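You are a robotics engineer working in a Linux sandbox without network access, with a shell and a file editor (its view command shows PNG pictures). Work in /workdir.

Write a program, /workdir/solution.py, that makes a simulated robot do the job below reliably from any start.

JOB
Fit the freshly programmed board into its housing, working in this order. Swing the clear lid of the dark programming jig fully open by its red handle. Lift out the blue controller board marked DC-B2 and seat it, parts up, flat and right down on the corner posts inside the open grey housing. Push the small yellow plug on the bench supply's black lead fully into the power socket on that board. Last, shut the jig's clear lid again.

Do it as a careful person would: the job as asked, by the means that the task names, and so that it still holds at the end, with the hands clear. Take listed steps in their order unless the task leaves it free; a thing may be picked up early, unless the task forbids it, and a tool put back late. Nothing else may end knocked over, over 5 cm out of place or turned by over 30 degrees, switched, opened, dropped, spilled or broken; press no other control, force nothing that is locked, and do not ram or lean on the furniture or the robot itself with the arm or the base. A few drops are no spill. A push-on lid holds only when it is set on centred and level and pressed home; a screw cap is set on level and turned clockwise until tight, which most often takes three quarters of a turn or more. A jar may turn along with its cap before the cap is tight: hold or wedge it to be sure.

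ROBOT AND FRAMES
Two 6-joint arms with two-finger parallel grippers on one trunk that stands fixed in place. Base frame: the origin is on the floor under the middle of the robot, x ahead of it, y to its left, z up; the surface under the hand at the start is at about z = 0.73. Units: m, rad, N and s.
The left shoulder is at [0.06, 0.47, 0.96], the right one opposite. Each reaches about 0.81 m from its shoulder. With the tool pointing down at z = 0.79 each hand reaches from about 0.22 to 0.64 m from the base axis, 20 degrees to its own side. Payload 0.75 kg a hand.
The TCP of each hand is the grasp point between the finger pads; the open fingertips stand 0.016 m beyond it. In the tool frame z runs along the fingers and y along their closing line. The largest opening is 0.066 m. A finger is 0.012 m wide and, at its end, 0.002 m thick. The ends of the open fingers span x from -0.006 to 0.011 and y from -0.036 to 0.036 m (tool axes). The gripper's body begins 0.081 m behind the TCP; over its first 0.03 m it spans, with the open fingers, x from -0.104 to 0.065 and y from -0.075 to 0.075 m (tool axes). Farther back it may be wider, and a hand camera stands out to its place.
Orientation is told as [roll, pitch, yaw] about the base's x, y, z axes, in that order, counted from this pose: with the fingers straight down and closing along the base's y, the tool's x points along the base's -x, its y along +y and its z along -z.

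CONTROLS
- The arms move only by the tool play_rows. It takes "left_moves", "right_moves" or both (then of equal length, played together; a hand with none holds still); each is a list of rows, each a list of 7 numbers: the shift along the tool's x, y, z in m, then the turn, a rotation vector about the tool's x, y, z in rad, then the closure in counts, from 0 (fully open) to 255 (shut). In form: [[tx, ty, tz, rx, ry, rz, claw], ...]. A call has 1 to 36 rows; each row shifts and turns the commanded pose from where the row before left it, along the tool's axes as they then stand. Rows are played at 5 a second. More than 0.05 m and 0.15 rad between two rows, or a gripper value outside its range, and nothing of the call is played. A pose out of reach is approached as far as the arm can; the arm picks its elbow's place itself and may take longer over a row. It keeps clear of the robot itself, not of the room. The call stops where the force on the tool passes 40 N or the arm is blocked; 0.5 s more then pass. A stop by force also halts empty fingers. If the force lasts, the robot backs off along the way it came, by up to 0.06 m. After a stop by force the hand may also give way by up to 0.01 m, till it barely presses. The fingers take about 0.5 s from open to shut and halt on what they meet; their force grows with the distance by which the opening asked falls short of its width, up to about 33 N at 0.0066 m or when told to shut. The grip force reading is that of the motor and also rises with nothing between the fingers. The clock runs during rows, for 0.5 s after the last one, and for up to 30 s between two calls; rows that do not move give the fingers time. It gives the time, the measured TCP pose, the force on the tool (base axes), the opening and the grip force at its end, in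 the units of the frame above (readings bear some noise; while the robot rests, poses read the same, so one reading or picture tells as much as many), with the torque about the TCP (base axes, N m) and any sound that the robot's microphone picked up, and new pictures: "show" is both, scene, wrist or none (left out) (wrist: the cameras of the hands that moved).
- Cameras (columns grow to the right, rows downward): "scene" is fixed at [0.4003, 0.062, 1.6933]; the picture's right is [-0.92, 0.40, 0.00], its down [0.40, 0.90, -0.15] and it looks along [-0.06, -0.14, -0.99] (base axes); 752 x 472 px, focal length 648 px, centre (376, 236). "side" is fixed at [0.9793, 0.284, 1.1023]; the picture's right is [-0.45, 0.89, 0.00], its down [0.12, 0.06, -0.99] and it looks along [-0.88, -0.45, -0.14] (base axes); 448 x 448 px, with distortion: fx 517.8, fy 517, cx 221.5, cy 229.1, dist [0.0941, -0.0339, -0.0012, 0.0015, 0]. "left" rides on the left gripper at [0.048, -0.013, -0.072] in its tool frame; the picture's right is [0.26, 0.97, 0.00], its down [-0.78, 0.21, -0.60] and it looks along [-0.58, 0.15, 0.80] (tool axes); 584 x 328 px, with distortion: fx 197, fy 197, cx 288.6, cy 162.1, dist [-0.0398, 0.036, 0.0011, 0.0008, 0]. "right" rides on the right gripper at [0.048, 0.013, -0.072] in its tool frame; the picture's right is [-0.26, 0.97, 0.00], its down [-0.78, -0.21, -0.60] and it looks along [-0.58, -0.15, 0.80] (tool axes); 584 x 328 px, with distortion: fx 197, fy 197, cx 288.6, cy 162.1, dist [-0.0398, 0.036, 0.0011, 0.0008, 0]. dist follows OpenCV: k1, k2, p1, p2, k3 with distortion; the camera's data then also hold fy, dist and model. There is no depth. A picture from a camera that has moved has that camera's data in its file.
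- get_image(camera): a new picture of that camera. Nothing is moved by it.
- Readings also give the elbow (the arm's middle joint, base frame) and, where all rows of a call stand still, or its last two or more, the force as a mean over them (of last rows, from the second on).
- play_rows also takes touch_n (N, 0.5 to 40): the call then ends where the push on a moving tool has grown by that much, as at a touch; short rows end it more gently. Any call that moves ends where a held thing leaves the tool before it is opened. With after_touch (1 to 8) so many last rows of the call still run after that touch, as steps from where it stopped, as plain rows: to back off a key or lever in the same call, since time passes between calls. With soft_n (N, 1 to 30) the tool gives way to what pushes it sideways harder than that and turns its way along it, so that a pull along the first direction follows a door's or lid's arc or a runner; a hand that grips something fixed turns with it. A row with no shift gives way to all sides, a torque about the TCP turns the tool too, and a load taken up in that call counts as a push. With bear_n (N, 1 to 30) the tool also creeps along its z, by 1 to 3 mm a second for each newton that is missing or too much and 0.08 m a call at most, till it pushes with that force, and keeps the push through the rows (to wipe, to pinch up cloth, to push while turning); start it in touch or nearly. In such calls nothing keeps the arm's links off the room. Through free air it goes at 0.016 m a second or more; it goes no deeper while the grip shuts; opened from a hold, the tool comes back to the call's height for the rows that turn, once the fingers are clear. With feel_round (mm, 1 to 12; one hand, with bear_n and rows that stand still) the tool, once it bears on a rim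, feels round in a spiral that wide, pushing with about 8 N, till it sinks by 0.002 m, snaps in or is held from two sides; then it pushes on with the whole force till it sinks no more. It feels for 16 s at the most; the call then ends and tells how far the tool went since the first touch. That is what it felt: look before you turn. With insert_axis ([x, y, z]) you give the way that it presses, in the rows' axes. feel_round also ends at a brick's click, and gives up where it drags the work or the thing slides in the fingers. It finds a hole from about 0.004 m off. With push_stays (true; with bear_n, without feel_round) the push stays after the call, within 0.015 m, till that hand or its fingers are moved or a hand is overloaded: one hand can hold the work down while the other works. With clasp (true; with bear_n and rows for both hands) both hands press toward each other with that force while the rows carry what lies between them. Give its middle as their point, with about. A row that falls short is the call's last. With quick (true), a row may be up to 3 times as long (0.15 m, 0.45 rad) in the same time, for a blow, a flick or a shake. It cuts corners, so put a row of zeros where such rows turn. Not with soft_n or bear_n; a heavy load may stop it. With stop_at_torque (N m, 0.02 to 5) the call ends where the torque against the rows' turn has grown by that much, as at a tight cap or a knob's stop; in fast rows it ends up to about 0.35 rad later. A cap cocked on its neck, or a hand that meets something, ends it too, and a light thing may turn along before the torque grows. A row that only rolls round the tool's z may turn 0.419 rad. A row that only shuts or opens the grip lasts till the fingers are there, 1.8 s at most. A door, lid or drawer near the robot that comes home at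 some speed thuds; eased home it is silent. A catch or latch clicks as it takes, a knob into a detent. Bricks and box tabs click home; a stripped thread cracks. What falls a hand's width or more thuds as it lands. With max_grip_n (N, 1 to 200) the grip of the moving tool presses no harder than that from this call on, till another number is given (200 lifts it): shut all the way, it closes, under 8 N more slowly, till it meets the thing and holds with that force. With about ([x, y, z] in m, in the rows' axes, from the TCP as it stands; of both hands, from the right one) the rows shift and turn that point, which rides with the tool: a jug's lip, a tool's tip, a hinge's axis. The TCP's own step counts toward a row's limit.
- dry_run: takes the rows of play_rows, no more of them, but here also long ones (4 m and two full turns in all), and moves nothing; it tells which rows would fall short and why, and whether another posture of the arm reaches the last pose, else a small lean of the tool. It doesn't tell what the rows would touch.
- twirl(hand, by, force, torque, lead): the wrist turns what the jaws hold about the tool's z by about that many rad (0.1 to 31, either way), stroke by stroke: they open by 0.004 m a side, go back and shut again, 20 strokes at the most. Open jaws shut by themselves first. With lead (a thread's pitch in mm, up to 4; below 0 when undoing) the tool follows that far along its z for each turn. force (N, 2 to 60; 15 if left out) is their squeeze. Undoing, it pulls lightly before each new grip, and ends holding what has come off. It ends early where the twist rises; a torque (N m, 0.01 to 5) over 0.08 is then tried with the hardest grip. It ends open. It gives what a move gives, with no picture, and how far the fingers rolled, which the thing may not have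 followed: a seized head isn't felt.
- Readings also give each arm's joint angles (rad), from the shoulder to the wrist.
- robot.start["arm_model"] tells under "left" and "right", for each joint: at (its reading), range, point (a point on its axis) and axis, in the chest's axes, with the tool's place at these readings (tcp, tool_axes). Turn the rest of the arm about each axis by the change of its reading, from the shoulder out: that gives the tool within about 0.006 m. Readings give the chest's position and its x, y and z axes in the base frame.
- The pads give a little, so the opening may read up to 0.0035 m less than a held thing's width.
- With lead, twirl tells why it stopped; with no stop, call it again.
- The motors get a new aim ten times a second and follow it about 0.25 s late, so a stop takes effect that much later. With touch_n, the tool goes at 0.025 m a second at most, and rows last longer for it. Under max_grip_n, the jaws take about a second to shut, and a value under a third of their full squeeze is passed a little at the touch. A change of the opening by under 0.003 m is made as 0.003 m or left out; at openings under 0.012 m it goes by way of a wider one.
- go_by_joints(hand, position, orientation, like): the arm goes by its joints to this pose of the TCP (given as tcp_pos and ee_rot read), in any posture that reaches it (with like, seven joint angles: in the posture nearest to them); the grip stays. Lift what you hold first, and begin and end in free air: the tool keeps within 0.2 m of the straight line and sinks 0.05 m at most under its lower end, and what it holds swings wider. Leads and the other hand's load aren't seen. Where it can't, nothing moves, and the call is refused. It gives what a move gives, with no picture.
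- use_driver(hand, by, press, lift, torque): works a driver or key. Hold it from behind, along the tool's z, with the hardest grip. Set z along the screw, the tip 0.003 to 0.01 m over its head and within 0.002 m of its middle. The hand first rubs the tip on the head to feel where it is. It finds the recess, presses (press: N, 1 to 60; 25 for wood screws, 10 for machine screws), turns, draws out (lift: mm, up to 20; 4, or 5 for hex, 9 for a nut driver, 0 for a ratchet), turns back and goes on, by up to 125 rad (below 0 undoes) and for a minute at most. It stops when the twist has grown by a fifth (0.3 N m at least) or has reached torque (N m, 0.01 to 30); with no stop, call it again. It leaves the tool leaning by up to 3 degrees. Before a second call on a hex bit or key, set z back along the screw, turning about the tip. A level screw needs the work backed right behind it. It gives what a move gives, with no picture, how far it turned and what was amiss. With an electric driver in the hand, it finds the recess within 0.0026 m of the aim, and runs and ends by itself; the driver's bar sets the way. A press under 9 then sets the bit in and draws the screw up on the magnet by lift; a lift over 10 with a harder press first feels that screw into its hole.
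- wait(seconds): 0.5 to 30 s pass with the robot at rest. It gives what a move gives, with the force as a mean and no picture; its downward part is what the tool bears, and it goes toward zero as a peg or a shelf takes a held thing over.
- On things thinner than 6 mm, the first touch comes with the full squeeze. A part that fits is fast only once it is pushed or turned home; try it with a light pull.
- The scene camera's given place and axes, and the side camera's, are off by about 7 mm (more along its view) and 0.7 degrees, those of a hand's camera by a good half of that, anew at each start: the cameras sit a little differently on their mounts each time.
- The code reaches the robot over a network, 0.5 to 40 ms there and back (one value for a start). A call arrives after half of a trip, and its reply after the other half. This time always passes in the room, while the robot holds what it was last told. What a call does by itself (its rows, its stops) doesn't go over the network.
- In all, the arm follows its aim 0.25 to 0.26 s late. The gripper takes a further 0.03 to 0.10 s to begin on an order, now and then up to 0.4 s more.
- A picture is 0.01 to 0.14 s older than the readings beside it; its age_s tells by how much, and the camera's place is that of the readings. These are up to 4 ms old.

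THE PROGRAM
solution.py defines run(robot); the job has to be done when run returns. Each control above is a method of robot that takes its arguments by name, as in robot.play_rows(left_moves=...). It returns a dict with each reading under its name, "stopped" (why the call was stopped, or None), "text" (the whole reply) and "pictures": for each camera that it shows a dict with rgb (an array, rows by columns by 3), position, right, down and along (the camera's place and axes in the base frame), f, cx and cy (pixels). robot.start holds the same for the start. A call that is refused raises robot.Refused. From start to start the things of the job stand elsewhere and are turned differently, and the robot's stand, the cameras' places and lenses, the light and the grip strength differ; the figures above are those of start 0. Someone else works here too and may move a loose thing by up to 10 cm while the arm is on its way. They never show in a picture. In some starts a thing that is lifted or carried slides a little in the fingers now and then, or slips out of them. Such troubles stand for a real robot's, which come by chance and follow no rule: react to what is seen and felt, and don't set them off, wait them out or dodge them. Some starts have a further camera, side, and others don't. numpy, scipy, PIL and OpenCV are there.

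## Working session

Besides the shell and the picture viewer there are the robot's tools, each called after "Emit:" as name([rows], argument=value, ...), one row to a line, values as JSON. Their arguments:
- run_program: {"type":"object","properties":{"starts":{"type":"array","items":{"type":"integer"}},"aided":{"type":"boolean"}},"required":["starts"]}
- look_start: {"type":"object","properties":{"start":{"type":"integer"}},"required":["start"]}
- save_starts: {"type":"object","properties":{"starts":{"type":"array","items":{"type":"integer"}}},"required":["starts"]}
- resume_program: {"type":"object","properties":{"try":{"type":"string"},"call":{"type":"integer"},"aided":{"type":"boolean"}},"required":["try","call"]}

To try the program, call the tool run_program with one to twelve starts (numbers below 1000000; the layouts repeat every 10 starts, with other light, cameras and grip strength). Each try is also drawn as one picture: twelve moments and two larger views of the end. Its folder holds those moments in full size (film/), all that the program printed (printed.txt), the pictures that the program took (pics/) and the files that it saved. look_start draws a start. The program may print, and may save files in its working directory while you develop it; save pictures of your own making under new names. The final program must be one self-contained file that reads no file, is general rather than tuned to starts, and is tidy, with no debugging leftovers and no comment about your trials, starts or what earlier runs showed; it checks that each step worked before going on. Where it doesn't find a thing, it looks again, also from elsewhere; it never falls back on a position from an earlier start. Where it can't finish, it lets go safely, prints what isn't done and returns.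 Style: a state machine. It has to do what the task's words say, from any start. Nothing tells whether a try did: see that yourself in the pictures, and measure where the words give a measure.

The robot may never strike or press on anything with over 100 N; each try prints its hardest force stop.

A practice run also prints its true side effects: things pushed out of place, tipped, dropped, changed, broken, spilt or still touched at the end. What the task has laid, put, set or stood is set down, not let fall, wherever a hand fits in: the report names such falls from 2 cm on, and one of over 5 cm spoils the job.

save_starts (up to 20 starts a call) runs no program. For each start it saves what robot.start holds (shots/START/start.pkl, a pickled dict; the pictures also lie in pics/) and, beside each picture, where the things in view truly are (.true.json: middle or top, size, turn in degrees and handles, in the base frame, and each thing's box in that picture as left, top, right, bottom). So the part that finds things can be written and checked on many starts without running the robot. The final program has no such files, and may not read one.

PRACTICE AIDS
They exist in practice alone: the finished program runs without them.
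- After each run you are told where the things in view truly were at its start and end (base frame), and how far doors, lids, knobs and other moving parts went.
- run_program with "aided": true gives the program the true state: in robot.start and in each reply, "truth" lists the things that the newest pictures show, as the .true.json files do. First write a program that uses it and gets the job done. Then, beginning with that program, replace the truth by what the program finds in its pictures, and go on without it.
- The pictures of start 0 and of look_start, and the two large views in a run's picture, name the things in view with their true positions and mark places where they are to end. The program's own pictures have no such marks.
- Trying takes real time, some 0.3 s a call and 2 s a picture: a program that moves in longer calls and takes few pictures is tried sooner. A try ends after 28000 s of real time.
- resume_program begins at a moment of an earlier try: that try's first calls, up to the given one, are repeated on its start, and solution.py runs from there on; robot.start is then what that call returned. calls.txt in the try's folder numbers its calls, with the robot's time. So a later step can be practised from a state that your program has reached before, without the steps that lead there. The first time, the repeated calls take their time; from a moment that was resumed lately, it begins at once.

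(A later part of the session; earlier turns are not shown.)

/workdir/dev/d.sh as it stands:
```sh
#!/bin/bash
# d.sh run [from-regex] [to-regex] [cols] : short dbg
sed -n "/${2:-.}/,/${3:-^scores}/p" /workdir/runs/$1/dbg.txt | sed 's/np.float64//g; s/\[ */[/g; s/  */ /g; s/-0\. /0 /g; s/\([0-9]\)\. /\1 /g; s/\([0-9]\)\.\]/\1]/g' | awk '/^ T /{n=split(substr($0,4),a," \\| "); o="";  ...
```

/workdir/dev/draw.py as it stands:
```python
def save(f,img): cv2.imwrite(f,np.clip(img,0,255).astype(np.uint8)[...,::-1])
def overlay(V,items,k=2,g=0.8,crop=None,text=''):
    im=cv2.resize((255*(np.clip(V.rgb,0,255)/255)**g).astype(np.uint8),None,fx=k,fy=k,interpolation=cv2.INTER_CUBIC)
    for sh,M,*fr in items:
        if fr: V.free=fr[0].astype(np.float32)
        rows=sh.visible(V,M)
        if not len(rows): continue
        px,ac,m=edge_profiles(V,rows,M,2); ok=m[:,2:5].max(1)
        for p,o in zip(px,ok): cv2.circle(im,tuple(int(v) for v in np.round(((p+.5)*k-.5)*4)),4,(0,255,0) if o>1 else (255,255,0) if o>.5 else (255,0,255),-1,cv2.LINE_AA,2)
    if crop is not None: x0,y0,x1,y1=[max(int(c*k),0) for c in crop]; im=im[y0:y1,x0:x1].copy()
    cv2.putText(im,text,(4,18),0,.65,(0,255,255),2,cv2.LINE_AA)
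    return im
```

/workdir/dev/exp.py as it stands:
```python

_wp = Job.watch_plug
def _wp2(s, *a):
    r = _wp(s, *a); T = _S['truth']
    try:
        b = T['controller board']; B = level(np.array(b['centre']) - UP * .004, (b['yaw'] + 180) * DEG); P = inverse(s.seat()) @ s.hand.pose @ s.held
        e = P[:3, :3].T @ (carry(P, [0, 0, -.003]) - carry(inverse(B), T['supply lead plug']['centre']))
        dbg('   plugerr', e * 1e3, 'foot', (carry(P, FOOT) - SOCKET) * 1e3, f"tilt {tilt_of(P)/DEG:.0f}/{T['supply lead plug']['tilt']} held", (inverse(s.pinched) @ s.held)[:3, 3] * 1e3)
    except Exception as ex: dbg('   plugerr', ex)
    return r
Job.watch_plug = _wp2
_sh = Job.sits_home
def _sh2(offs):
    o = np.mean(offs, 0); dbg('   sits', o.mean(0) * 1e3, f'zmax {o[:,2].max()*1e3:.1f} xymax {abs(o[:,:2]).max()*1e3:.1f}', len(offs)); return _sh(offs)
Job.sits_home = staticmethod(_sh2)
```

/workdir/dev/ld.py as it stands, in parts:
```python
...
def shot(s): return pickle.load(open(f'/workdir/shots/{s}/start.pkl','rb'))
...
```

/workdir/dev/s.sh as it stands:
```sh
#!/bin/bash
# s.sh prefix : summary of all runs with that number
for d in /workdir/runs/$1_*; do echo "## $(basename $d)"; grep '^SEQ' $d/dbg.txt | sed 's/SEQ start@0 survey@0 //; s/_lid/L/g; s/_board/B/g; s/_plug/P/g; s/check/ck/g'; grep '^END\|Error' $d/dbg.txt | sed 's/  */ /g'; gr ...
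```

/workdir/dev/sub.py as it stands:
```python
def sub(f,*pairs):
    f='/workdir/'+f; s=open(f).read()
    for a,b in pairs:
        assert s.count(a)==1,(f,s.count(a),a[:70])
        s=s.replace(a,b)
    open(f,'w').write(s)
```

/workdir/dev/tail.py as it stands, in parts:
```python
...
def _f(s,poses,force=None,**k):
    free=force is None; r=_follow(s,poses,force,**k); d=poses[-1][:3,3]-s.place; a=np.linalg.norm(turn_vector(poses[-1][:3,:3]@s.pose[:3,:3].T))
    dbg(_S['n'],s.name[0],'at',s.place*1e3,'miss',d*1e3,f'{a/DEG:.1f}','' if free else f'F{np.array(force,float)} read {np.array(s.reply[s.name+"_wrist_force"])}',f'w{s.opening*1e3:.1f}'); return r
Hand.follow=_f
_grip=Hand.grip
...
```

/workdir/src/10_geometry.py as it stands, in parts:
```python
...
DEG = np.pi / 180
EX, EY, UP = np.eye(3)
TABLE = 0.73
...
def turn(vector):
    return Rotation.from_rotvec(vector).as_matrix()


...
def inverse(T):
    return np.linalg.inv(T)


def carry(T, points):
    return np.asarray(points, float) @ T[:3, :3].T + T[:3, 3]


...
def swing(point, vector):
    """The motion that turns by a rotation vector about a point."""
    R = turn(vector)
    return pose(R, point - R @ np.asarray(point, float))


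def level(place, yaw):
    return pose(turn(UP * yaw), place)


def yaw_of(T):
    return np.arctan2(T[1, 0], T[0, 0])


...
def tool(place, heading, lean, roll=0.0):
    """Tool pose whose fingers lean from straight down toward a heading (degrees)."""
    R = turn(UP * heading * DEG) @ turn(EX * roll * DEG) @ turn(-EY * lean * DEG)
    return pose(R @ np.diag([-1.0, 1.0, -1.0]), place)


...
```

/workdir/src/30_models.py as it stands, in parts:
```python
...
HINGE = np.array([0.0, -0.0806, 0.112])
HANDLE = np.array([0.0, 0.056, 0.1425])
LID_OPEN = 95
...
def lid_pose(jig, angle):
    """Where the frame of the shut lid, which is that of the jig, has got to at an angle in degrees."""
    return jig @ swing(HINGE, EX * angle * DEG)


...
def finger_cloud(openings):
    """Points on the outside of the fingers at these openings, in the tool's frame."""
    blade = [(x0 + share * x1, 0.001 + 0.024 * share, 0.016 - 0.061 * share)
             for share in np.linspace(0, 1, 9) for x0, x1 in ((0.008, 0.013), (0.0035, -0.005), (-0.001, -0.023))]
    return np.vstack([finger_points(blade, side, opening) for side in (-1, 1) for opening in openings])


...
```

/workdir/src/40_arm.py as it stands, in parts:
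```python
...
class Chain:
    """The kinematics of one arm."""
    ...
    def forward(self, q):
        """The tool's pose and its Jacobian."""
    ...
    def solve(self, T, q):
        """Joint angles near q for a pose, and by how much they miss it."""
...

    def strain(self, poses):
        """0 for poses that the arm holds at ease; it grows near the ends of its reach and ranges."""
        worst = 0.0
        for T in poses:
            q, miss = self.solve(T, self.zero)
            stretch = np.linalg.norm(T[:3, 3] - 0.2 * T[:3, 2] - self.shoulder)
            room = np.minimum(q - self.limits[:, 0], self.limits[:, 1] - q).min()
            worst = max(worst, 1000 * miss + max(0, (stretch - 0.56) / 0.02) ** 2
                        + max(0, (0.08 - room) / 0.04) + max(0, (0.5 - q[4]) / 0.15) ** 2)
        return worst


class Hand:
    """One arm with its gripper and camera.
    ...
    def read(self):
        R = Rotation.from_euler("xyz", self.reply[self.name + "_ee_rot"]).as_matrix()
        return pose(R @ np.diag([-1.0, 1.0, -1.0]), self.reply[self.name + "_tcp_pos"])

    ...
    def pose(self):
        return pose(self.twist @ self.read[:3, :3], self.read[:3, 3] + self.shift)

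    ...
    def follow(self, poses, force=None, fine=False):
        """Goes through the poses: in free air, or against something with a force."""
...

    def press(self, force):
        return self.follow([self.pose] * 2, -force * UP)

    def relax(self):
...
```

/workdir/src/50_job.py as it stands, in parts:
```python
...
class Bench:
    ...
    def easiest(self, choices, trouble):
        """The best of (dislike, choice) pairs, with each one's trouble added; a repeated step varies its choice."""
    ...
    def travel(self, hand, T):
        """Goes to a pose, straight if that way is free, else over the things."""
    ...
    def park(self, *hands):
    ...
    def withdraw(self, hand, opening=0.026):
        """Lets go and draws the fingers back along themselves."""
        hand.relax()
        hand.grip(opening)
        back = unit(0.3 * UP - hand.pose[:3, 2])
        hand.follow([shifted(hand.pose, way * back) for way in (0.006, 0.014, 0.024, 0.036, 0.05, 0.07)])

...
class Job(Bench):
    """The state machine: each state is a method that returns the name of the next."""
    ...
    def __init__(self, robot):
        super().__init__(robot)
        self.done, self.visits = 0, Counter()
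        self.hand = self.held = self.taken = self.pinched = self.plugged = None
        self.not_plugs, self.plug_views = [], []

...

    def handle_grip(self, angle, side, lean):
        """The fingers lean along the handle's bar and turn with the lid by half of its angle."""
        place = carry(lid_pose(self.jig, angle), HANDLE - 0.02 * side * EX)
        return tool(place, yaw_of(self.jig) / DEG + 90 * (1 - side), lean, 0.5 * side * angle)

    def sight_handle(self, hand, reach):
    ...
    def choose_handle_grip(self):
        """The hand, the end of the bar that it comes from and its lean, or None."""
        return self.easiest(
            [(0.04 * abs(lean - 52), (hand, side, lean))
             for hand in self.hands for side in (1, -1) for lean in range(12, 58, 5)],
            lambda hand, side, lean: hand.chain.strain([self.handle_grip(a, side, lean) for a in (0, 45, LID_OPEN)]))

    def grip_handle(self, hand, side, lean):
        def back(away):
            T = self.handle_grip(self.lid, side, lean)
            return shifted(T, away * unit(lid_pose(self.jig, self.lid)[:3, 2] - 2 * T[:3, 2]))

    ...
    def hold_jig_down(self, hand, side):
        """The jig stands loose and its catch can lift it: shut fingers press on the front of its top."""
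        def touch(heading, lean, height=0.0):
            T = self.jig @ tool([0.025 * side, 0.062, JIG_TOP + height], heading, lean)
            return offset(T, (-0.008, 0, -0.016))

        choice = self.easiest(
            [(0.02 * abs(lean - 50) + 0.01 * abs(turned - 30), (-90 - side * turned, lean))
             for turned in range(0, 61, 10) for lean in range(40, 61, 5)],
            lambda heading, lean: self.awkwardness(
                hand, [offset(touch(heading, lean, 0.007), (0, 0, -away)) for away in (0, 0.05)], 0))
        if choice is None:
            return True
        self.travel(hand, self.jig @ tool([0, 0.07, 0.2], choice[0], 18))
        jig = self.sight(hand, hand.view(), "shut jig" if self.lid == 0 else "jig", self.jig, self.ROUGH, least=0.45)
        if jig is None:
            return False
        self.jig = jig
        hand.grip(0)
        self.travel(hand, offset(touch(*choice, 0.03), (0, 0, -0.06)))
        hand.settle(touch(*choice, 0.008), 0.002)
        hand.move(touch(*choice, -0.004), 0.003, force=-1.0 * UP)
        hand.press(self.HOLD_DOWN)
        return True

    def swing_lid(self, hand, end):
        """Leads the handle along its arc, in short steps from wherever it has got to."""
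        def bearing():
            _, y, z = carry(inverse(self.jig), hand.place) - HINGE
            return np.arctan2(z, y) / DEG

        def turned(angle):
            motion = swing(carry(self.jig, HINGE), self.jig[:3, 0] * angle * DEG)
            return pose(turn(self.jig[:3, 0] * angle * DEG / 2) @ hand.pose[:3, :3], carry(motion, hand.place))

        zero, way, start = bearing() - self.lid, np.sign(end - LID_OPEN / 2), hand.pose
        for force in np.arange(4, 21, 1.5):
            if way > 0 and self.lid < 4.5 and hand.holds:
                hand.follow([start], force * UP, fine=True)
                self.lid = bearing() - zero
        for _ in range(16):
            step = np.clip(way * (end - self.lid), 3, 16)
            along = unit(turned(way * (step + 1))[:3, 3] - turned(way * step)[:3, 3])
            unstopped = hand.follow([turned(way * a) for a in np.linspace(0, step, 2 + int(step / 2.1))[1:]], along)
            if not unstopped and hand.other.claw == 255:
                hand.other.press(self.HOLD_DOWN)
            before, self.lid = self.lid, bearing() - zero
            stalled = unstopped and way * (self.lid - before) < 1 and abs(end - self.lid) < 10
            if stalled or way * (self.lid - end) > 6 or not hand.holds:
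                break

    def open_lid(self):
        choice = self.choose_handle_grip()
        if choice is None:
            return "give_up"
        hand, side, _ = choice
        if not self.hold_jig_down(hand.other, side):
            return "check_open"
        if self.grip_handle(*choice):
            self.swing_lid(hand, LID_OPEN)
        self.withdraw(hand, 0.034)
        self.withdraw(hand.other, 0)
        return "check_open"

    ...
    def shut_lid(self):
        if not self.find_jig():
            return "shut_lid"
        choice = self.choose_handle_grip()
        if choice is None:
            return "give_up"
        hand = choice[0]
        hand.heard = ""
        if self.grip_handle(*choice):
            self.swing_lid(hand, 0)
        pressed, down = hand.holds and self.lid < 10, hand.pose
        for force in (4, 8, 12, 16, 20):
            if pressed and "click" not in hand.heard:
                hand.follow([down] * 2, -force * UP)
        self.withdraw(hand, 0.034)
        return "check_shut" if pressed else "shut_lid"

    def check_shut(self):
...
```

```bash
cd /workdir && cat > dev/lp.py <<'E'
exec(open('dev/ld.py').read())
st=shot(0); ch=Chain(st,'right')
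def grip(jig,a,l0,l1,share,x=-0.02):
    return tool(carry(lid_pose(jig,a),HANDLE+x*EX),45,l0+(l1-l0)*a/95,share*a)
for name,c in (('L3',(.449,.004)),('L0',(.484,.039)),('L2',(.52,.074)),('L6',(.555,.039))):
    jig=level([*c,TABLE],45*DEG); print(name)
    for l0,l1,sh in ((52,52,.5),(47,62,.5),(47,66,.5),(50,68,.5),(47,70,.5),(47,70,.75),(47,62,.35),(42,66,.5),(42,52,.5)):
        q=ch.zero; o=[]
        for a in range(0,96,5):
            T=grip(jig,a,l0,l1,sh); q,m=ch.solve(T,q); s=np.linalg.norm(T[:3,3]-.2*T[:3,2]-ch.shoulder)
            J=ch.forward(q)[1]; Ji=np.linalg.inv(J.T)[:3]
            fr=np.linalg.norm(Ji[:,1])*2.6+np.linalg.norm(Ji[:,2])*1.1
            o.append((s,q[3],q[4],q[5],fr,m))
        o=np.array(o); P=carry(inverse(lid_pose(jig,95))@T,finger_cloud([.034])); P=P[(P[:,1]<.072)&(abs(P[:,0])<.082)]
        print(f'  {l0} {l1} {sh}: stretch',o[[0,6,12,19],0].round(3),'q4',o[[0,6,12,19],2].round(2),'q3',o[[0,6,12,19],1].round(1),'fr',o[[0,6,12,19],4].round(0),f'lid gap {1e3*(P[:,2].min()-.116):.0f}')
E
python3 dev/lp.py
```

```text
L3
  52 52 0.5: stretch [0.449 0.446 0.451 0.47 ] q4 [0.21 0.12 0.42 0.77] q3 [-1.5  0.6  1.2  1.4] fr [14. 14. 14. 14.] lid gap 2
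  47 62 0.5: stretch [0.461 0.447 0.439 0.441] q4 [0.25 0.13 0.35 0.66] q3 [-0.9  0.6  1.5  1.8] fr [14. 14. 14. 14.] lid gap 0
  47 66 0.5: stretch [0.461 0.443 0.433 0.431] q4 [0.25 0.1  0.33 0.64] q3 [-0.9  0.7  1.7  2. ] fr [14. 14. 14. 14.] lid gap -1
  50 68 0.5: stretch [0.454 0.437 0.427 0.427] q4 [0.21 0.04 0.32 0.64] q3 [-1.2  1.6  1.9  2.1] fr [14. 14. 14. 14.] lid gap -1
  47 70 0.5: stretch [0.461 0.44  0.427 0.422] q4 [0.25 0.07 0.32 0.64] q3 [-0.9  0.9  1.9  2.2] fr [14. 14. 14. 14.] lid gap -1
  47 70 0.75: stretch [0.461 0.438 0.425 0.424] q4 [0.25 0.15 0.5  0.83] q3 [-0.9  1.6  2.   2.2] fr [14. 14. 14. 14.] lid gap 7
  47 62 0.35: stretch [0.461 0.448 0.44  0.439] q4 [0.25 0.13 0.24 0.51] q3 [-0.9  0.   1.3  1.7] fr [14. 14. 14. 14.] lid gap -6
  42 66 0.5: stretch [0.475 0.452 0.437 0.431] q4 [0.35 0.19 0.34 0.64] q3 [-0.5  0.5  1.6  2. ] fr [15. 14. 14. 14.] lid gap -1
  42 52 0.5: stretch [0.475 0.465 0.462 0.47 ] q4 [0.35 0.32 0.49 0.77] q3 [-0.5  0.4  1.1  1.4] fr [15. 14. 14. 14.] lid gap 2
L0
  52 52 0.5: stretch [0.497 0.494 0.499 0.516] q4 [0.23 0.22 0.45 0.77] q3 [-0.9  0.4  1.   1.3] fr [15. 15. 16. 16.] lid gap 2
  47 62 0.5: stretch [0.509 0.495 0.487 0.488] q4 [0.33 0.23 0.36 0.62] q3 [-0.5  0.3  1.2  1.7] fr [16. 15. 15. 15.] lid gap 0
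  47 66 0.5: stretch [0.509 0.492 0.481 0.478] q4 [0.33 0.19 0.32 0.58] q3 [-0.5  0.4  1.4  1.9] fr [16. 15. 15. 15.] lid gap -1
  50 68 0.5: stretch [0.502 0.485 0.475 0.474] q4 [0.26 0.12 0.29 0.57] q3 [-0.8  0.5  1.6  2. ] fr [16. 15. 15. 15.] lid gap -1
  47 70 0.5: stretch [0.509 0.489 0.475 0.47 ] q4 [0.33 0.16 0.29 0.57] q3 [-0.5  0.4  1.6  2.1] fr [16. 15. 15. 14.] lid gap -1
  47 70 0.75: stretch [0.509 0.486 0.474 0.471] q4 [0.33 0.19 0.45 0.75] q3 [-0.5  1.   1.8  2.2] fr [16. 15. 15. 14.] lid gap 7
  47 62 0.35: stretch [0.509 0.496 0.488 0.486] q4 [0.33 0.24 0.28 0.48] q3 [-0.5  0.1  1.   1.6] fr [16. 15. 15. 15.] lid gap -6
  42 66 0.5: stretch [0.523 0.5   0.485 0.478] q4 [0.46 0.29 0.35 0.58] q3 [-0.3  0.3  1.3  1.9] fr [17. 16. 15. 15.] lid gap -1
  42 52 0.5: stretch [0.523 0.513 0.51  0.516] q4 [0.46 0.43 0.54 0.77] q3 [-0.3  0.3  0.9  1.3] fr [17. 16. 16. 16.] lid gap 2
L2
  52 52 0.5: stretch [0.546 0.543 0.548 0.563] q4 [0.33 0.36 0.54 0.79] q3 [-0.5  0.2  0.8  1.2] fr [19. 19. 20. 22.] lid gap 2
  47 62 0.5: stretch [0.558 0.544 0.536 0.536] q4 [0.47 0.37 0.42 0.59] q3 [-0.3  0.2  1.   1.5] fr [21. 19. 18. 18.] lid gap 0
  47 66 0.5: stretch [0.558 0.541 0.53  0.527] q4 [0.47 0.33 0.36 0.54] q3 [-0.3  0.2  1.1  1.7] fr [21. 19. 18. 17.] lid gap -1
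  50 68 0.5: stretch [0.551 0.534 0.524 0.522] q4 [0.38 0.25 0.31 0.51] q3 [-0.4  0.3  1.2  1.8] fr [20. 18. 17. 17.] lid gap -1
  47 70 0.5: stretch [0.558 0.538 0.524 0.518] q4 [0.47 0.29 0.31 0.5 ] q3 [-0.3  0.2  1.2  1.9] fr [21. 18. 17. 17.] lid gap -1
  47 70 0.75: stretch [0.558 0.536 0.523 0.519] q4 [0.47 0.3  0.43 0.66] q3 [-0.3  0.6  1.6  2. ] fr [21. 18. 17. 17.] lid gap 7
  47 62 0.35: stretch [0.558 0.545 0.537 0.534] q4 [0.47 0.38 0.37 0.48] q3 [-0.3  0.1  0.7  1.3] fr [21. 19. 18. 18.] lid gap -6
  42 66 0.5: stretch [0.571 0.549 0.534 0.527] q4 [0.63 0.44 0.4  0.54] q3 [-0.2  0.2  1.   1.7] fr [24. 20. 18. 17.] lid gap -1
  42 52 0.5: stretch [0.571 0.561 0.558 0.563] q4 [0.63 0.58 0.64 0.79] q3 [-0.2  0.2  0.7  1.2] fr [24. 22. 21. 22.] lid gap 2
L6
  52 52 0.5: stretch [0.538 0.541 0.554 0.578] q4 [0.27 0.39 0.62 0.9 ] q3 [-0.4  0.4  0.9  1.1] fr [18. 19. 20. 27.] lid gap 2
  47 62 0.5: stretch [0.55  0.542 0.541 0.55 ] q4 [0.42 0.39 0.5  0.68] q3 [-0.2  0.4  1.   1.4] fr [20. 19. 19. 20.] lid gap 0
  47 66 0.5: stretch [0.55  0.538 0.535 0.541] q4 [0.42 0.36 0.45 0.62] q3 [-0.2  0.5  1.1  1.6] fr [20. 18. 18. 19.] lid gap -1
  50 68 0.5: stretch [0.542 0.532 0.529 0.536] q4 [0.33 0.28 0.4  0.59] q3 [-0.3  0.5  1.2  1.7] fr [19. 18. 17. 18.] lid gap -1
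  47 70 0.5: stretch [0.55  0.535 0.529 0.532] q4 [0.42 0.32 0.4  0.57] q3 [-0.2  0.5  1.2  1.7] fr [20. 18. 17. 18.] lid gap -1
  47 70 0.75: stretch [0.55  0.534 0.53  0.534] q4 [0.42 0.35 0.52 0.72] q3 [-0.2  0.8  1.5  1.9] fr [20. 18. 17. 18.] lid gap 7
  47 62 0.35: stretch [0.55  0.542 0.541 0.547] q4 [0.42 0.39 0.44 0.57] q3 [-0.2  0.3  0.8  1.3] fr [20. 19. 19. 19.] lid gap -6
  42 66 0.5: stretch [0.563 0.547 0.54  0.541] q4 [0.57 0.46 0.49 0.62] q3 [-0.1  0.4  1.   1.6] fr [22. 19. 19. 19.] lid gap -1
  42 52 0.5: stretch [0.563 0.56  0.564 0.578] q4 [0.57 0.6  0.72 0.9 ] q3 [-0.1  0.3  0.8  1.1] fr [22. 22. 23. 27.] lid gap 2
```

```bash
cd /workdir && cp -r src dev/src_old4 && python3 - <<'E'
exec(open('dev/sub.py').read())
sub('src/40_arm.py',
('''    def strain(self, poses):
''','''    def strain(self, poses, reach=0.56):
'''),
("(stretch - 0.56) / 0.02","(stretch - reach) / 0.02"),
('''    def press(self, force):
        return self.follow([self.pose] * 2, -force * UP)
''','''    def press(self, T, force):
        return self.follow([T] * 2, -force * UP)
'''))
sub('src/50_job.py',
('''    def handle_grip(self, angle, side, lean):
        """The fingers lean along the handle's bar and turn with the lid by half of its angle."""
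        place = carry(lid_pose(self.jig, angle), HANDLE - 0.02 * side * EX)
        return tool(place, yaw_of(self.jig) / DEG + 90 * (1 - side), lean, 0.5 * side * angle)
''','''    def handle_grip(self, angle, side, leans):
        """The fingers lean along the handle's bar, by `leans` on the shut and the open lid, and partly turn with it."""
        place = carry(lid_pose(self.jig, angle), HANDLE - 0.016 * side * EX)
        lean = np.interp(angle, (0, LID_OPEN), leans)
        return tool(place, yaw_of(self.jig) / DEG + 90 * (1 - side), lean, 0.6 * side * angle)
'''),
('''        """The hand, the end of the bar that it comes from and its lean, or None."""
        return self.easiest(
            [(0.04 * abs(lean - 52), (hand, side, lean))
             for hand in self.hands for side in (1, -1) for lean in range(12, 58, 5)],
            lambda hand, side, lean: hand.chain.strain([self.handle_grip(a, side, lean) for a in (0, 45, LID_OPEN)]))

    def grip_handle(self, hand, side, lean):
        def back(away):
            T = self.handle_grip(self.lid, side, lean)
''','''        """The hand, the end of the bar that it comes from and its leans, or None.

        Toward the end of the arm's reach its friction would read as a push and stop the swing.
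        """
        return self.easiest(
            [(0.03 * abs(lean - 52) + 0.04 * more, (hand, side, (lean, lean + more)))
             for hand in self.hands for side in (1, -1) for lean in range(17, 58, 5) for more in (0, 6, 12, 18)],
            lambda hand, *grip: sum(hand.chain.strain([self.handle_grip(angle, *grip)], reach)
                                    for angle, reach in ((0, 0.545), (40, 0.54), (LID_OPEN, 0.53))))

    def grip_handle(self, hand, *grip):
        def back(away):
            T = self.handle_grip(self.lid, *grip)
'''),
('''        if choice is None:
            return True
        self.travel(hand, self.jig @ tool([0, 0.07, 0.2], choice[0], 18))
''','''        if choice is None:
            return True
        self.travel(hand, self.jig @ tool([0, 0.07, 0.2], choice[0], 18))
'''),
('''        hand.press(self.HOLD_DOWN)
        return True

    def swing_lid(self, hand, end):
''','''        self.pressed = hand.pose
        hand.press(self.pressed, self.HOLD_DOWN)
        return True

    def swing_lid(self, end, hand, side, leans):
'''),
('''            motion = swing(carry(self.jig, HINGE), self.jig[:3, 0] * angle * DEG)
            return pose(turn(self.jig[:3, 0] * angle * DEG / 2) @ hand.pose[:3, :3], carry(motion, hand.place))
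''','''            motion = swing(carry(self.jig, HINGE), self.jig[:3, 0] * angle * DEG)
            return pose(self.handle_grip(self.lid + angle, side, leans)[:3, :3], carry(motion, hand.place))
'''),
('''            if not unstopped and hand.other.claw == 255:
                hand.other.press(self.HOLD_DOWN)
''','''            if not unstopped:
                leans = leans[0], min(leans[1] + 4, 74)
                if self.pressed is not None:
                    hand.other.press(self.pressed, self.HOLD_DOWN)
'''),
('''            self.swing_lid(hand, LID_OPEN)
        self.withdraw(hand, 0.034)
        self.withdraw(hand.other, 0)
''','''            self.swing_lid(LID_OPEN, *choice)
        self.withdraw(hand, 0.034)
        self.withdraw(hand.other, 0)
        self.pressed = None
'''),
('''            self.swing_lid(hand, 0)
        pressed, down = hand.holds and self.lid < 10, hand.pose
        for force in (4, 8, 12, 16, 20):
            if pressed and "click" not in hand.heard:
                hand.follow([down] * 2, -force * UP)
        self.withdraw(hand, 0.034)
        return "check_shut" if pressed else "shut_lid"
''','''            self.swing_lid(0, *choice)
        lowered, down = hand.holds and self.lid < 10, hand.pose
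        for force in (4, 8, 12, 16, 20):
            if lowered and "click" not in hand.heard:
                hand.press(down, force)
        self.withdraw(hand, 0.034)
        return "check_shut" if lowered else "shut_lid"
'''),
("self.hand = self.held = self.taken = self.pinched = self.plugged = None","self.hand = self.held = self.taken = self.pinched = self.plugged = self.pressed = None"))
E
cat >> dev/exp.py <<'E'

def _exp_lid(s):
    s.park(*s.hands); return "shut_lid"
Job.exp = _exp_lid
_co = Job.check_open
def _co2(s):
    r = _co(s)
    return "shut_lid" if r == "take_board" and json.load(open('/workdir/dev/cfg.json')).get('lidonly') else r
Job.check_open = _co2
E
python3 - <<'E'
import re
p='/workdir/dev/tail.py'; s=open(p).read()
s=s.replace("""f'w{s.opening*1e3:.1f}'); return r
Hand.follow""","""f'w{s.opening*1e3:.1f}','' if free else f's{np.linalg.norm(s.read[:3,3]-.2*s.read[:3,2]-s.chain.shoulder):.3f}'); return r
Hand.follow""")
open(p,'w').write(s)
E
dev/build.sh '{"lidonly":true}' && cat > dev/lp2.py <<'E'
exec(open('dev/ld.py').read())
import time
class R: start=shot(0); Refused=Exception
j=Job(R)
for name,c in (('L3',(.449,.004)),('L0',(.484,.039)),('L2',(.52,.074)),('L6',(.555,.039)),('far',(.575,.03))):
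    j.jig=level([*c,TABLE],45*DEG); t=time.time(); r=j.choose_handle_grip(); print(name,r[0].name,r[1:],time.time()-t)
E
python3 dev/lp2.py
```

```text
L3 right (1, (37, 37)) 0.6777267456054688
L0 right (1, (42, 48)) 0.8542687892913818
L2 right (1, (47, 59)) 3.1684508323669434
L6 right (1, (47, 65)) 3.8883302211761475
far right (1, (47, 65)) 3.705871820449829
```

Emit:
run_program(starts=[36,46,42,43], aided=true)

```text
start 36: the program ran to its end; ended at 172 s after 76 calls; force stops 0; side effects: none; picture: runs/022_start36/film.png
truly, at the start (base frame, m): programming jig lid middle [0.558, 0.036, 0.843], turned to -0.0 degrees (shut 0.0, open 95.0); controller board middle [0.555, 0.039, 0.823], turned -135.0 degrees; controller housing top [0.446, -0.12, 0.741], turned -135.0 degrees; supply lead plug middle [0.558, -0.238, 0.748], turned -11.0 degrees; controller housing middle [0.446, -0.12, 0.746], turned -135.0 degrees; programming jig power button middle [0.438, 0.039, 0.758], slid to -0.0 (shut 0.0, open 0.002); housing cover middle [0.191, -0.262, 0.734], turned -135.0 degrees; firmware dial middle [0.466, 0.078, 0.76], turned to 0.0 degrees (shut 0.0, open 90.0); memory chip middle [0.436, -0.314, 0.734], turned -138.0 degrees; memory chip middle [0.404, -0.346, 0.734], turned -135.0 degrees; memory chip middle [0.372, -0.378, 0.734], turned -132.0 degrees
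truly, at the end (base frame, m): programming jig lid middle [0.56, 0.036, 0.843], turned to -0.0 degrees (shut 0.0, open 95.0); controller board middle [0.557, 0.039, 0.823], turned -132.0 degrees; controller housing top [0.446, -0.12, 0.741], turned -135.0 degrees; supply lead plug middle [0.558, -0.238, 0.748], turned -11.0 degrees; lithium cell middle [0.254, -0.428, 0.739], turned -131.0 degrees; memory chip middle [0.372, -0.378, 0.734], turned -132.0 degrees; lithium cell middle [0.289, -0.464, 0.739], turned -133.0 degrees; memory chip middle [0.404, -0.346, 0.734], turned -135.0 degrees; housing cover middle [0.191, -0.262, 0.734], turned -135.0 degrees; lithium cell middle [0.321, -0.496, 0.739], turned -135.0 degrees; memory chip middle [0.436, -0.314, 0.734], turned -138.0 degrees; terminal screwdriver middle [0.48, -0.381, 0.738], turned -140.0 degrees; key fob middle [0.173, -0.538, 0.733], turned -120.0 degrees; charger start key middle [0.429, -0.568, 0.76], slid to -0.0 (shut 0.0, open 0.002); chip erase key middle [0.518, -0.479, 0.762], slid to -0.0 (shut 0.0, open 0.002); chip write key middle [0.544, -0.453, 0.762], slid to -0.0 (shut 0.0, open 0.002)
truly, parts that move: programming jig lid turns from 0 (shut) to 95 (open) degrees: -0 at the start, -0 to 95 on the way, -0 at the end; programming jig power button slides from 0 (shut) to 2 (open) mm: -0 at the start, -0 to -0 on the way, -0 at the end; firmware dial turns from 0 (shut) to 90 (open) degrees: 0 at the start, 0 to 0 on the way, 0 at the end; chip erase key slides from 0 (shut) to 2 (open) mm: -0 at the start, -0 to -0 on the way, -0 at the end; charger start key slides from 0 (shut) to 2 (open) mm: -0 at the start, -0 to -0 on the way, -0 at the end; chip write key slides from 0 (shut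) to 2 (open) mm: -0 at the start, -0 to -0 on the way, -0 at the end; jig test key slides from 0 (shut) to 2 (open) mm: -0 at the start, -0 to -0 on the way, -0 at the end; jig program key slides from 0 (shut) to 2 (open) mm: -0 at the start, -0 to -0 on the way, -0 at the end

start 46: the program ran to its end; ended at 156 s after 71 calls; force stops 0; side effects: none; picture: runs/022_start46/film.png
truly, at the start (base frame, m): programming jig lid middle [0.558, 0.036, 0.843], turned to -0.0 degrees (shut 0.0, open 95.0); controller board middle [0.555, 0.039, 0.823], turned -135.0 degrees; controller housing top [0.445, -0.12, 0.741], turned -135.0 degrees; supply lead plug middle [0.558, -0.238, 0.748], turned -11.0 degrees; controller housing middle [0.445, -0.12, 0.746], turned -135.0 degrees; programming jig power button middle [0.438, 0.038, 0.758], slid to -0.0 (shut 0.0, open 0.002); housing cover middle [0.191, -0.262, 0.734], turned -135.0 degrees; firmware dial middle [0.466, 0.078, 0.76], turned to 0.0 degrees (shut 0.0, open 90.0); memory chip middle [0.436, -0.314, 0.734], turned -138.0 degrees; memory chip middle [0.404, -0.346, 0.734], turned -135.0 degrees; memory chip middle [0.372, -0.378, 0.734], turned -132.0 degrees; programming jig middle [0.562, 0.032, 0.788], turned -135.0 degrees; lithium cell middle [0.254, -0.428, 0.739], turned -131.0 degrees; terminal screwdriver middle [0.48, -0.381, 0.738], turned -140.0 degrees
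truly, at the end (base frame, m): programming jig lid middle [0.558, 0.036, 0.843], turned to 0.0 degrees (shut 0.0, open 95.0); controller board middle [0.556, 0.039, 0.823], turned -134.0 degrees; controller housing top [0.445, -0.12, 0.741], turned -135.0 degrees; supply lead plug middle [0.558, -0.238, 0.748], turned -11.0 degrees; lithium cell middle [0.254, -0.428, 0.739], turned -131.0 degrees; memory chip middle [0.372, -0.378, 0.734], turned -132.0 degrees; lithium cell middle [0.289, -0.464, 0.739], turned -133.0 degrees; memory chip middle [0.404, -0.346, 0.734], turned -135.0 degrees; housing cover middle [0.191, -0.262, 0.734], turned -135.0 degrees; lithium cell middle [0.321, -0.496, 0.739], turned -135.0 degrees; memory chip middle [0.436, -0.314, 0.734], turned -138.0 degrees; terminal screwdriver middle [0.48, -0.381, 0.738], turned -140.0 degrees; key fob middle [0.173, -0.538, 0.733], turned -120.0 degrees; charger start key middle [0.429, -0.569, 0.76], slid to -0.0 (shut 0.0, open 0.002); chip erase key middle [0.518, -0.479, 0.762], slid to -0.0 (shut 0.0, open 0.002); chip write key middle [0.544, -0.453, 0.762], slid to -0.0 (shut 0.0, open 0.002)
truly, parts that move: programming jig lid turns from 0 (shut) to 95 (open) degrees: -0 at the start, -0 to 95 on the way, 0 at the end; programming jig power button slides from 0 (shut) to 2 (open) mm: -0 at the start, -0 to -0 on the way, -0 at the end; firmware dial turns from 0 (shut) to 90 (open) degrees: 0 at the start, 0 to 0 on the way, 0 at the end; chip erase key slides from 0 (shut) to 2 (open) mm: -0 at the start, -0 to -0 on the way, -0 at the end; charger start key slides from 0 (shut) to 2 (open) mm: -0 at the start, -0 to -0 on the way, -0 at the end; chip write key slides from 0 (shut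) to 2 (open) mm: -0 at the start, -0 to -0 on the way, -0 at the end; jig test key slides from 0 (shut) to 2 (open) mm: -0 at the start, -0 to -0 on the way, -0 at the end; jig program key slides from 0 (shut) to 2 (open) mm: -0 at the start, -0 to -0 on the way, -0 at the end

start 42: the program ran to its end; ended at 161 s after 73 calls; force stops 0; side effects: none; picture: runs/022_start42/film.png
truly, at the start (base frame, m): programming jig lid middle [0.522, 0.072, 0.843], turned to -0.0 degrees (shut 0.0, open 95.0); controller board middle [0.52, 0.074, 0.823], turned -135.0 degrees; controller housing top [0.41, -0.085, 0.741], turned -135.0 degrees; supply lead plug middle [0.542, -0.17, 0.748], turned -1.0 degrees; controller housing middle [0.41, -0.085, 0.746], turned -135.0 degrees; programming jig power button middle [0.403, 0.074, 0.758], slid to -0.0 (shut 0.0, open 0.002); firmware dial middle [0.431, 0.114, 0.76], turned to 0.0 degrees (shut 0.0, open 90.0); housing cover middle [0.156, -0.226, 0.734], turned -135.0 degrees; memory chip middle [0.4, -0.279, 0.734], turned -138.0 degrees; memory chip middle [0.368, -0.31, 0.734], turned -135.0 degrees; programming jig middle [0.527, 0.067, 0.788], turned -135.0 degrees; memory chip middle [0.337, -0.342, 0.734], turned -132.0 degrees
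truly, at the end (base frame, m): programming jig lid middle [0.522, 0.074, 0.843], turned to 0.0 degrees (shut 0.0, open 95.0); controller board middle [0.519, 0.077, 0.823], turned -136.0 degrees; controller housing top [0.41, -0.085, 0.741], turned -135.0 degrees; supply lead plug middle [0.542, -0.17, 0.748], turned -1.0 degrees; memory chip middle [0.337, -0.342, 0.734], turned -132.0 degrees; lithium cell middle [0.254, -0.428, 0.739], turned -133.0 degrees; lithium cell middle [0.219, -0.393, 0.739], turned -131.0 degrees; memory chip middle [0.368, -0.31, 0.734], turned -135.0 degrees; lithium cell middle [0.286, -0.46, 0.739], turned -135.0 degrees; memory chip middle [0.4, -0.279, 0.734], turned -138.0 degrees; chip erase key middle [0.483, -0.443, 0.762], slid to -0.0 (shut 0.0, open 0.002); charger start key middle [0.393, -0.533, 0.76], slid to -0.0 (shut 0.0, open 0.002); terminal screwdriver middle [0.444, -0.345, 0.738], turned -140.0 degrees; chip write key middle [0.508, -0.418, 0.762], slid to -0.0 (shut 0.0, open 0.002); charger storage key middle [0.358, -0.568, 0.76], slid to -0.0 (shut 0.0, open 0.002); chip socket lever middle [0.546, -0.512, 0.814], turned to 85.0 degrees (shut 0.0, open 85.0)
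truly, parts that move: programming jig lid turns from 0 (shut) to 95 (open) degrees: -0 at the start, -0 to 95 on the way, 0 at the end; programming jig power button slides from 0 (shut) to 2 (open) mm: -0 at the start, -0 to -0 on the way, -0 at the end; firmware dial turns from 0 (shut) to 90 (open) degrees: 0 at the start, 0 to 0 on the way, 0 at the end; chip erase key slides from 0 (shut) to 2 (open) mm: -0 at the start, -0 to -0 on the way, -0 at the end; charger start key slides from 0 (shut) to 2 (open) mm: -0 at the start, -0 to -0 on the way, -0 at the end; chip write key slides from 0 (shut) to 2 (open) mm: -0 at the start, -0 to -0 on the way, -0 at the end; charger storage key slides from 0 (shut) to 2 (open) mm: -0 at the start, -0 to -0 on the way, -0 at the end; chip socket lever turns from 0 (shut) to 85 (open) degrees: 85 at the start, 85 to 85 on the way, 85 at the end

start 43: the program ran to its end; ended at 149 s after 71 calls; force stops 0; side effects: none; picture: runs/022_start43/film.png
truly, at the start (base frame, m): programming jig lid middle [0.452, 0.001, 0.843], turned to -0.0 degrees (shut 0.0, open 95.0); controller board middle [0.449, 0.004, 0.823], turned -135.0 degrees; controller housing top [0.339, -0.156, 0.741], turned -135.0 degrees; supply lead plug middle [0.44, -0.271, 0.748], turned -122.0 degrees; firmware dial middle [0.36, 0.043, 0.76], turned to 0.0 degrees (shut 0.0, open 90.0); programming jig power button middle [0.332, 0.003, 0.758], slid to -0.0 (shut 0.0, open 0.002); controller housing middle [0.339, -0.156, 0.746], turned -135.0 degrees; jig test key middle [0.415, 0.086, 0.75], slid to -0.0 (shut 0.0, open 0.002); programming jig middle [0.456, -0.004, 0.788], turned -135.0 degrees; programming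 jig plug middle [0.523, -0.198, 0.751], turned -135.0 degrees; memory chip middle [0.33, -0.349, 0.734], turned -138.0 degrees; jig program key middle [0.442, 0.113, 0.75], slid to -0.0 (shut 0.0, open 0.002); programming jig cord middle [0.501, -0.129, 0.746]; memory chip middle [0.298, -0.381, 0.734], turned -135.0 degrees; terminal screwdriver middle [0.373, -0.416, 0.738], turned -140.0 degrees; memory chip middle [0.266, -0.413, 0.734], turned -132.0 degrees
truly, at the end (base frame, m): programming jig lid middle [0.451, 0.001, 0.843], turned to 0.0 degrees (shut 0.0, open 95.0); controller board middle [0.448, 0.004, 0.823], turned -135.0 degrees; controller housing top [0.339, -0.156, 0.741], turned -135.0 degrees; supply lead plug middle [0.44, -0.271, 0.748], turned -122.0 degrees; memory chip middle [0.33, -0.349, 0.734], turned -138.0 degrees; memory chip middle [0.298, -0.381, 0.734], turned -135.0 degrees; terminal screwdriver middle [0.373, -0.416, 0.738], turned -140.0 degrees; memory chip middle [0.266, -0.413, 0.734], turned -132.0 degrees; chip write key middle [0.438, -0.489, 0.762], slid to -0.0 (shut 0.0, open 0.002); chip erase key middle [0.412, -0.514, 0.762], slid to -0.0 (shut 0.0, open 0.002); chip socket lever middle [0.475, -0.583, 0.814], turned to 85.0 degrees (shut 0.0, open 85.0); chip socket jaw middle [0.467, -0.552, 0.77], slid to 0.0034 (shut 0.0, open 0.003); lithium cell middle [0.183, -0.499, 0.739], turned -133.0 degrees; lithium cell middle [0.215, -0.531, 0.739], turned -135.0 degrees; lithium cell middle [0.148, -0.464, 0.739], turned -131.0 degrees; charger start key middle [0.322, -0.604, 0.76], slid to -0.0 (shut 0.0, open 0.002)
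truly, parts that move: programming jig lid turns from 0 (shut) to 95 (open) degrees: -0 at the start, -0 to 95 on the way, 0 at the end; firmware dial turns from 0 (shut) to 90 (open) degrees: 0 at the start, 0 to 0 on the way, 0 at the end; programming jig power button slides from 0 (shut) to 2 (open) mm: -0 at the start, -0 to -0 on the way, -0 at the end; jig test key slides from 0 (shut) to 2 (open) mm: -0 at the start, -0 to -0 on the way, -0 at the end; jig program key slides from 0 (shut) to 2 (open) mm: -0 at the start, -0 to -0 on the way, -0 at the end; chip write key slides from 0 (shut) to 2 (open) mm: -0 at the start, -0 to -0 on the way, -0 at the end; chip erase key slides from 0 (shut) to 2 (open) mm: -0 at the start, -0 to -0 on the way, -0 at the end; chip socket lever turns from 0 (shut) to 85 (open) degrees: 85 at the start, 85 to 85 on the way, 85 at the end
```

```bash
cd /workdir; dev/s.sh 022; dev/d.sh 022_start36 'grip (0,) w9' '== finish' 120 | grep -v 'agree\|choice'; dev/d.sh 022_start43 '== open_lid' '== check_open' 120 | grep ' r at\|lid'
```

```text
## 022_start36
openL@4 ck_open@43 shutL@49 ck_shut@72 finish@75
END board [-190.9 -33.9 77. ] t 0 plug [-235.2 -184.1 -75. ] t 0 done 4 592s
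69 'click';

## 022_start42
openL@4 ck_open@41 shutL@47 ck_shut@69 finish@72
END board [-191.6 -37.5 77. ] t 0 plug [-185. -191.7 -75. ] t 0 done 4 566s
66 'click';

## 022_start43
openL@4 ck_open@37 shutL@43 ck_shut@67 finish@70
END board [-190.2 -36.1 77. ] t 0 plug [-230.1 -186.8 -75. ] t 0 done 4 504s
64 'click';

## 022_start46
openL@4 ck_open@39 shutL@45 ck_shut@67 finish@70
END board [-190.9 -33.9 77. ] t 0 plug [-227.9 -191.9 -75. ] t 0 done 4 507s
64 'click';

== open_lid 4 lid 0
 T | brd 449,4,823 y-135 t0 | hou 339,-156,746 y-135 t0 | jig 456,-4,788 y-135 t0 | lid -0.0 | plg 440,-271,748 y-122 t0
12 r at [357.7 1 953.2] miss [-1.3 2.2 10 ] 1.3 w66.0 
15 r at [369.3 18 914.6] miss [1.8 0.3 3.2] 0.4 w34.0 
17 r at [380 27 897.4] miss [-1.5 -1.3 -2.2] 0.4 w34.0 
19 r at [386.1 33.4 872.2] miss [-0.3 -0.1 0.3] 0.3 w34.0 
21 r at [386.4 33.3 872.7] miss [-0.1 0.1 -0.5] 0.3 F[0 0 4] read [1.3 4.8 -13.3] w8.9 s0.488
22 r at [386.5 33.2 873.2] miss [-0.2 0.2 -1 ] 0.4 F[0 0 5.5] read [1.8 4 -12.9] w8.9 s0.487
23 r at [386.9 33.3 874.1] miss [-0.6 0.1 -1.9] 0.5 F[0 0 7] read [5.2 8.3 -11.4] w8.9 s0.487
24 r at [387.2 33.5 875 ] miss [-0.9 -0.1 -2.8] 0.7 F[0 0 8.5] read [-0.3 2.3 -14 ] w8.9 s0.487
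25 r at [391.3 32.3 885.8] miss [-5 1.1 -13.6] 1.7 F[0 0 10] read [-2.1 -7 -11.6] w7.4 s0.487
26 r at [403.7 20.2 918.8] miss [-0.1 0.1 1.7] 0.5 F[0.4 -0.4 0.8] read [1.7 6.2 -12.3] w7.3 s0.490
27 r at [421.6 2.9 946.6] miss [0.4 -0.6 0.8] 1.4 F[0.6 -0.5 0.6] read [0.5 7 -9.7] w7.2 s0.493
28 r at [444.3 -19.9 967.9] miss [0.4 0.2 -0.6] 1.9 F[0.7 -0.6 0.4] read [-15.1 -5.8 -2.2] w7.2 s0.497
29 r at [469.9 -45 979.5] miss [0.8 -0.7 -0.6] 2.2 F[0.7 -0.7 0.1] read [-21.8 -7 -1.4] w7.2 s0.507
30 r at [497 -72.9 981.1] miss [0.6 0.8 -0.9] 2.6 F[0.7 -0.7 -0.1] read [-23 -5.8 1.2] w7.2 s0.517
31 r at [516.1 -91.7 976 ] miss [-1.3 1.3 -0.3] 2.7 F[0.7 -0.7 -0.3] read [-21.7 -5.4 2.2] w7.1 s0.527
32 r at [516.6 -92 975.5] miss [4.5 -4.6 -2 ] 2.1 F[0.7 -0.6 -0.4] read [-28.3 -4.2 4 ] w7.2 s0.530
35 r at [522.7 -145.6 1021.1] miss [-1.3 -1.1 -1.6] 0.8 w33.8 
== check_open 37 lid 96
```

```bash
cd /workdir && for r in 36 42; do dev/d.sh 022_start$r '== open_lid' '== finish' 120 | grep ' r at.*F\|lid\|r grip' | sed 's/miss \[[^]]*\]//; s/F\[[^]]*\]//'; done
```

```text
== open_lid 4 lid 0
 T | brd 555,39,823 y-135 t0 | hou 446,-120,746 y-135 t0 | jig 562,32,788 y-135 t0 | lid -0.0 | plg 558,-238,748 y-11 t0
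14 r grip (0.034,) w34.0 0.0
23 r grip (0,) w7.8 32.7
24 r at [515.5 68.3 871.9]  0.2  read [1.5 2.8 -13.9] w7.8 s0.550
25 r at [515.5 68.5 872 ]  0.7  read [-3.9 -4.6 -15.4] w7.5 s0.550
26 r at [515.7 68.8 871.9]  0.8  read [8.9 15.1 -15.3] w7.5 s0.550
27 r at [516 69.1 872.6]  0.7  read [0.9 3.4 -18.7] w7.5 s0.550
28 r at [518.4 69.4 878.2]  1.3  read [-2.4 -2.7 -18.3] w7.5 s0.550
29 r at [520.6 70.5 882.4]  2.1  read [-3.1 -5.6 -20.8] w7.5 s0.551
30 r at [522.2 71.3 886.1]  2.8  read [9.3 8.7 -20.5] w7.5 s0.551
31 r at [521.5 66.5 908.6]  2.1  read [6.9 16.7 -6.2] w7.1 s0.548
32 r at [534.1 54.2 938.5]  1.6  read [16.3 23.5 -8.7] w7.1 s0.543
33 r at [548.6 40.8 961.2]  3.0  read [15 21.2 -8.3] w7.5 s0.542
34 r at [568 22.8 978.6]  3.4  read [9.7 16.2 -7.7] w8.5 s0.544
35 r at [592.4 -0.9 990.6]  3.3  read [-10.2 3.1 0.8] w9.9 s0.545
36 r at [621.2 -29 992.6]  2.5  read [-26.8 -10.4 2.6] w11.2 s0.550
37 r at [636.4 -40.9 990.3]  2.6  read [-30.2 -5.9 8 ] w10.2 s0.556
38 r at [640.5 -40.3 990.1]  1.9  read [-23.5 -3.6 8 ] w10.2 s0.560
40 r grip (0.034,) w33.7 0.0
== check_open 43 lid 88
 T | brd 557,39,824 y-134 t0 | lid 95.0
== shut_lid 49 lid 95
52 r grip (0.034,) w33.7 0.0
59 r grip (0,) w12.2 33.0
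60 r at [618.8 -28.3 979.6]  1.0  read [19.8 7.9 -6.5] w9.5 s0.542
61 r at [588.8 0.2 970.6]  0.9  read [10.9 2.5 -6.7] w9.5 s0.538
62 r at [561.3 23.6 948.7]  1.5  read [-11.7 -13.6 3 ] w9.5 s0.537
63 r at [544.1 37.4 920.7]  0.7  read [-6.6 -12.3 3.4] w9.5 s0.535
64 r at [535 44.2 889 ]  0.7  read [-11.1 -17.1 1.6] w9.5 s0.538
65 r at [532.2 46.9 867.4]  0.6  read [-1.6 -7.5 4.8] w9.5 s0.542
66 r at [533.2 46.6 866 ]  0.4  read [-6.1 -10.7 8.2] w9.5 s0.541
67 r at [533.2 46.3 865.9]  0.2  read [-4.4 -6.4 8.9] w9.5 s0.541
68 r at [532.9 45.9 865.7]  0.4  read [3.7 5.9 12.4] w9.5 s0.541
69 r at [530.7 45.6 861.9]  1.1  read [10.1 15.1 21.2] w9.5 s0.541
71 r grip (0.034,) w33.7 0.0
== check_shut 72 lid -0
 T | brd 557,39,823 y-132 t0 | lid -0.0
== finish 75 lid 0
== open_lid 4 lid 0
 T | brd 520,74,823 y-135 t0 | hou 410,-85,746 y-135 t0 | jig 527,67,788 y-135 t0 | lid -0.0 | plg 542,-170,748 y-1 t0
16 r grip (0.034,) w34.1 0.1
 T | lid 0.0
23 r grip (0,) w7.7 33.6
24 r at [474.1 100 872.1]  0.4  read [8.4 15.3 -9.4] w7.7 s0.557
25 r at [474.7 100.1 873.2]  0.4  read [-5.2 -5.9 -12.6] w7.7 s0.557
26 r at [475.8 100.4 878 ]  0.8  read [-0.5 -0.6 -11.3] w7.4 s0.557
27 r at [476.7 100.9 880 ]  1.3  read [-0.9 -1.9 -13.3] w7.4 s0.558
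28 r at [478 102 883.2]  1.9  read [-2.7 -5.1 -16 ] w7.4 s0.558
29 r at [485.8 93.8 913.8]  0.7  read [18.5 29.4 -7.2] w7.2 s0.549
30 r at [498.9 79.7 941.7]  2.4  read [19.5 28.4 -5.4] w7.4 s0.542
31 r at [516.7 61.8 964.4]  3.4  read [20.7 27 -7.2] w7.9 s0.537
32 r at [537 41.4 979.7]  3.9  read [17.6 24 -4.9] w8.6 s0.534
33 r at [563.6 13.9 988.7]  3.3  read [-8.5 2.2 4.5] w10.1 s0.533
34 r at [592 -15.3 986.7]  3.7  read [-15.9 -3 5.7] w10.8 s0.533
35 r at [596.4 -19.9 985.3]  3.1  read [-16.6 -2.1 8.7] w10.8 s0.533
36 r at [596.9 -19.9 985.2]  3.2  read [-12.9 0.5 8.1] w10.6 s0.534
38 r grip (0.034,) w34.1 0.0
== check_open 41 lid 91
 T | brd 520,77,824 y-136 t0 | lid 95.0
== shut_lid 47 lid 95
50 r grip (0.034,) w34.1 0.1
57 r grip (0,) w10.8 33.0
58 r at [570.2 4.9 981.2]  0.6  read [8.5 5.4 -3.9] w9.6 s0.540
59 r at [540.2 35.5 971.6]  0.8  read [-6.8 -7.2 1.8] w9.6 s0.541
60 r at [516.9 59.1 952.4]  0.9  read [-12 -15.2 1.2] w9.6 s0.544
61 r at [498.2 78 924.6]  0.8  read [-11.6 -19.3 0.7] w9.4 s0.549
62 r at [485.7 90.6 891.6]  1.0  read [-11 -20.7 1.1] w9.1 s0.555
63 r at [481.7 95.2 871.4]  0.5  read [-14 -24 3.6] w9.1 s0.560
64 r at [481.8 95.5 870.2]  0.3  read [-12.5 -23.2 7.7] w9.1 s0.561
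65 r at [481.5 95.4 869.8]  0.3  read [-1.2 -2 8.2] w9.1 s0.561
66 r at [480.3 95.2 866.2]  0.9  read [0.6 1.4 12.4] w9.1 s0.561
68 r grip (0.034,) w34.1 0.0
== check_shut 69 lid 0
 T | brd 519,77,823 y-136 t0 | lid 0.0
== finish 72 lid 0
```

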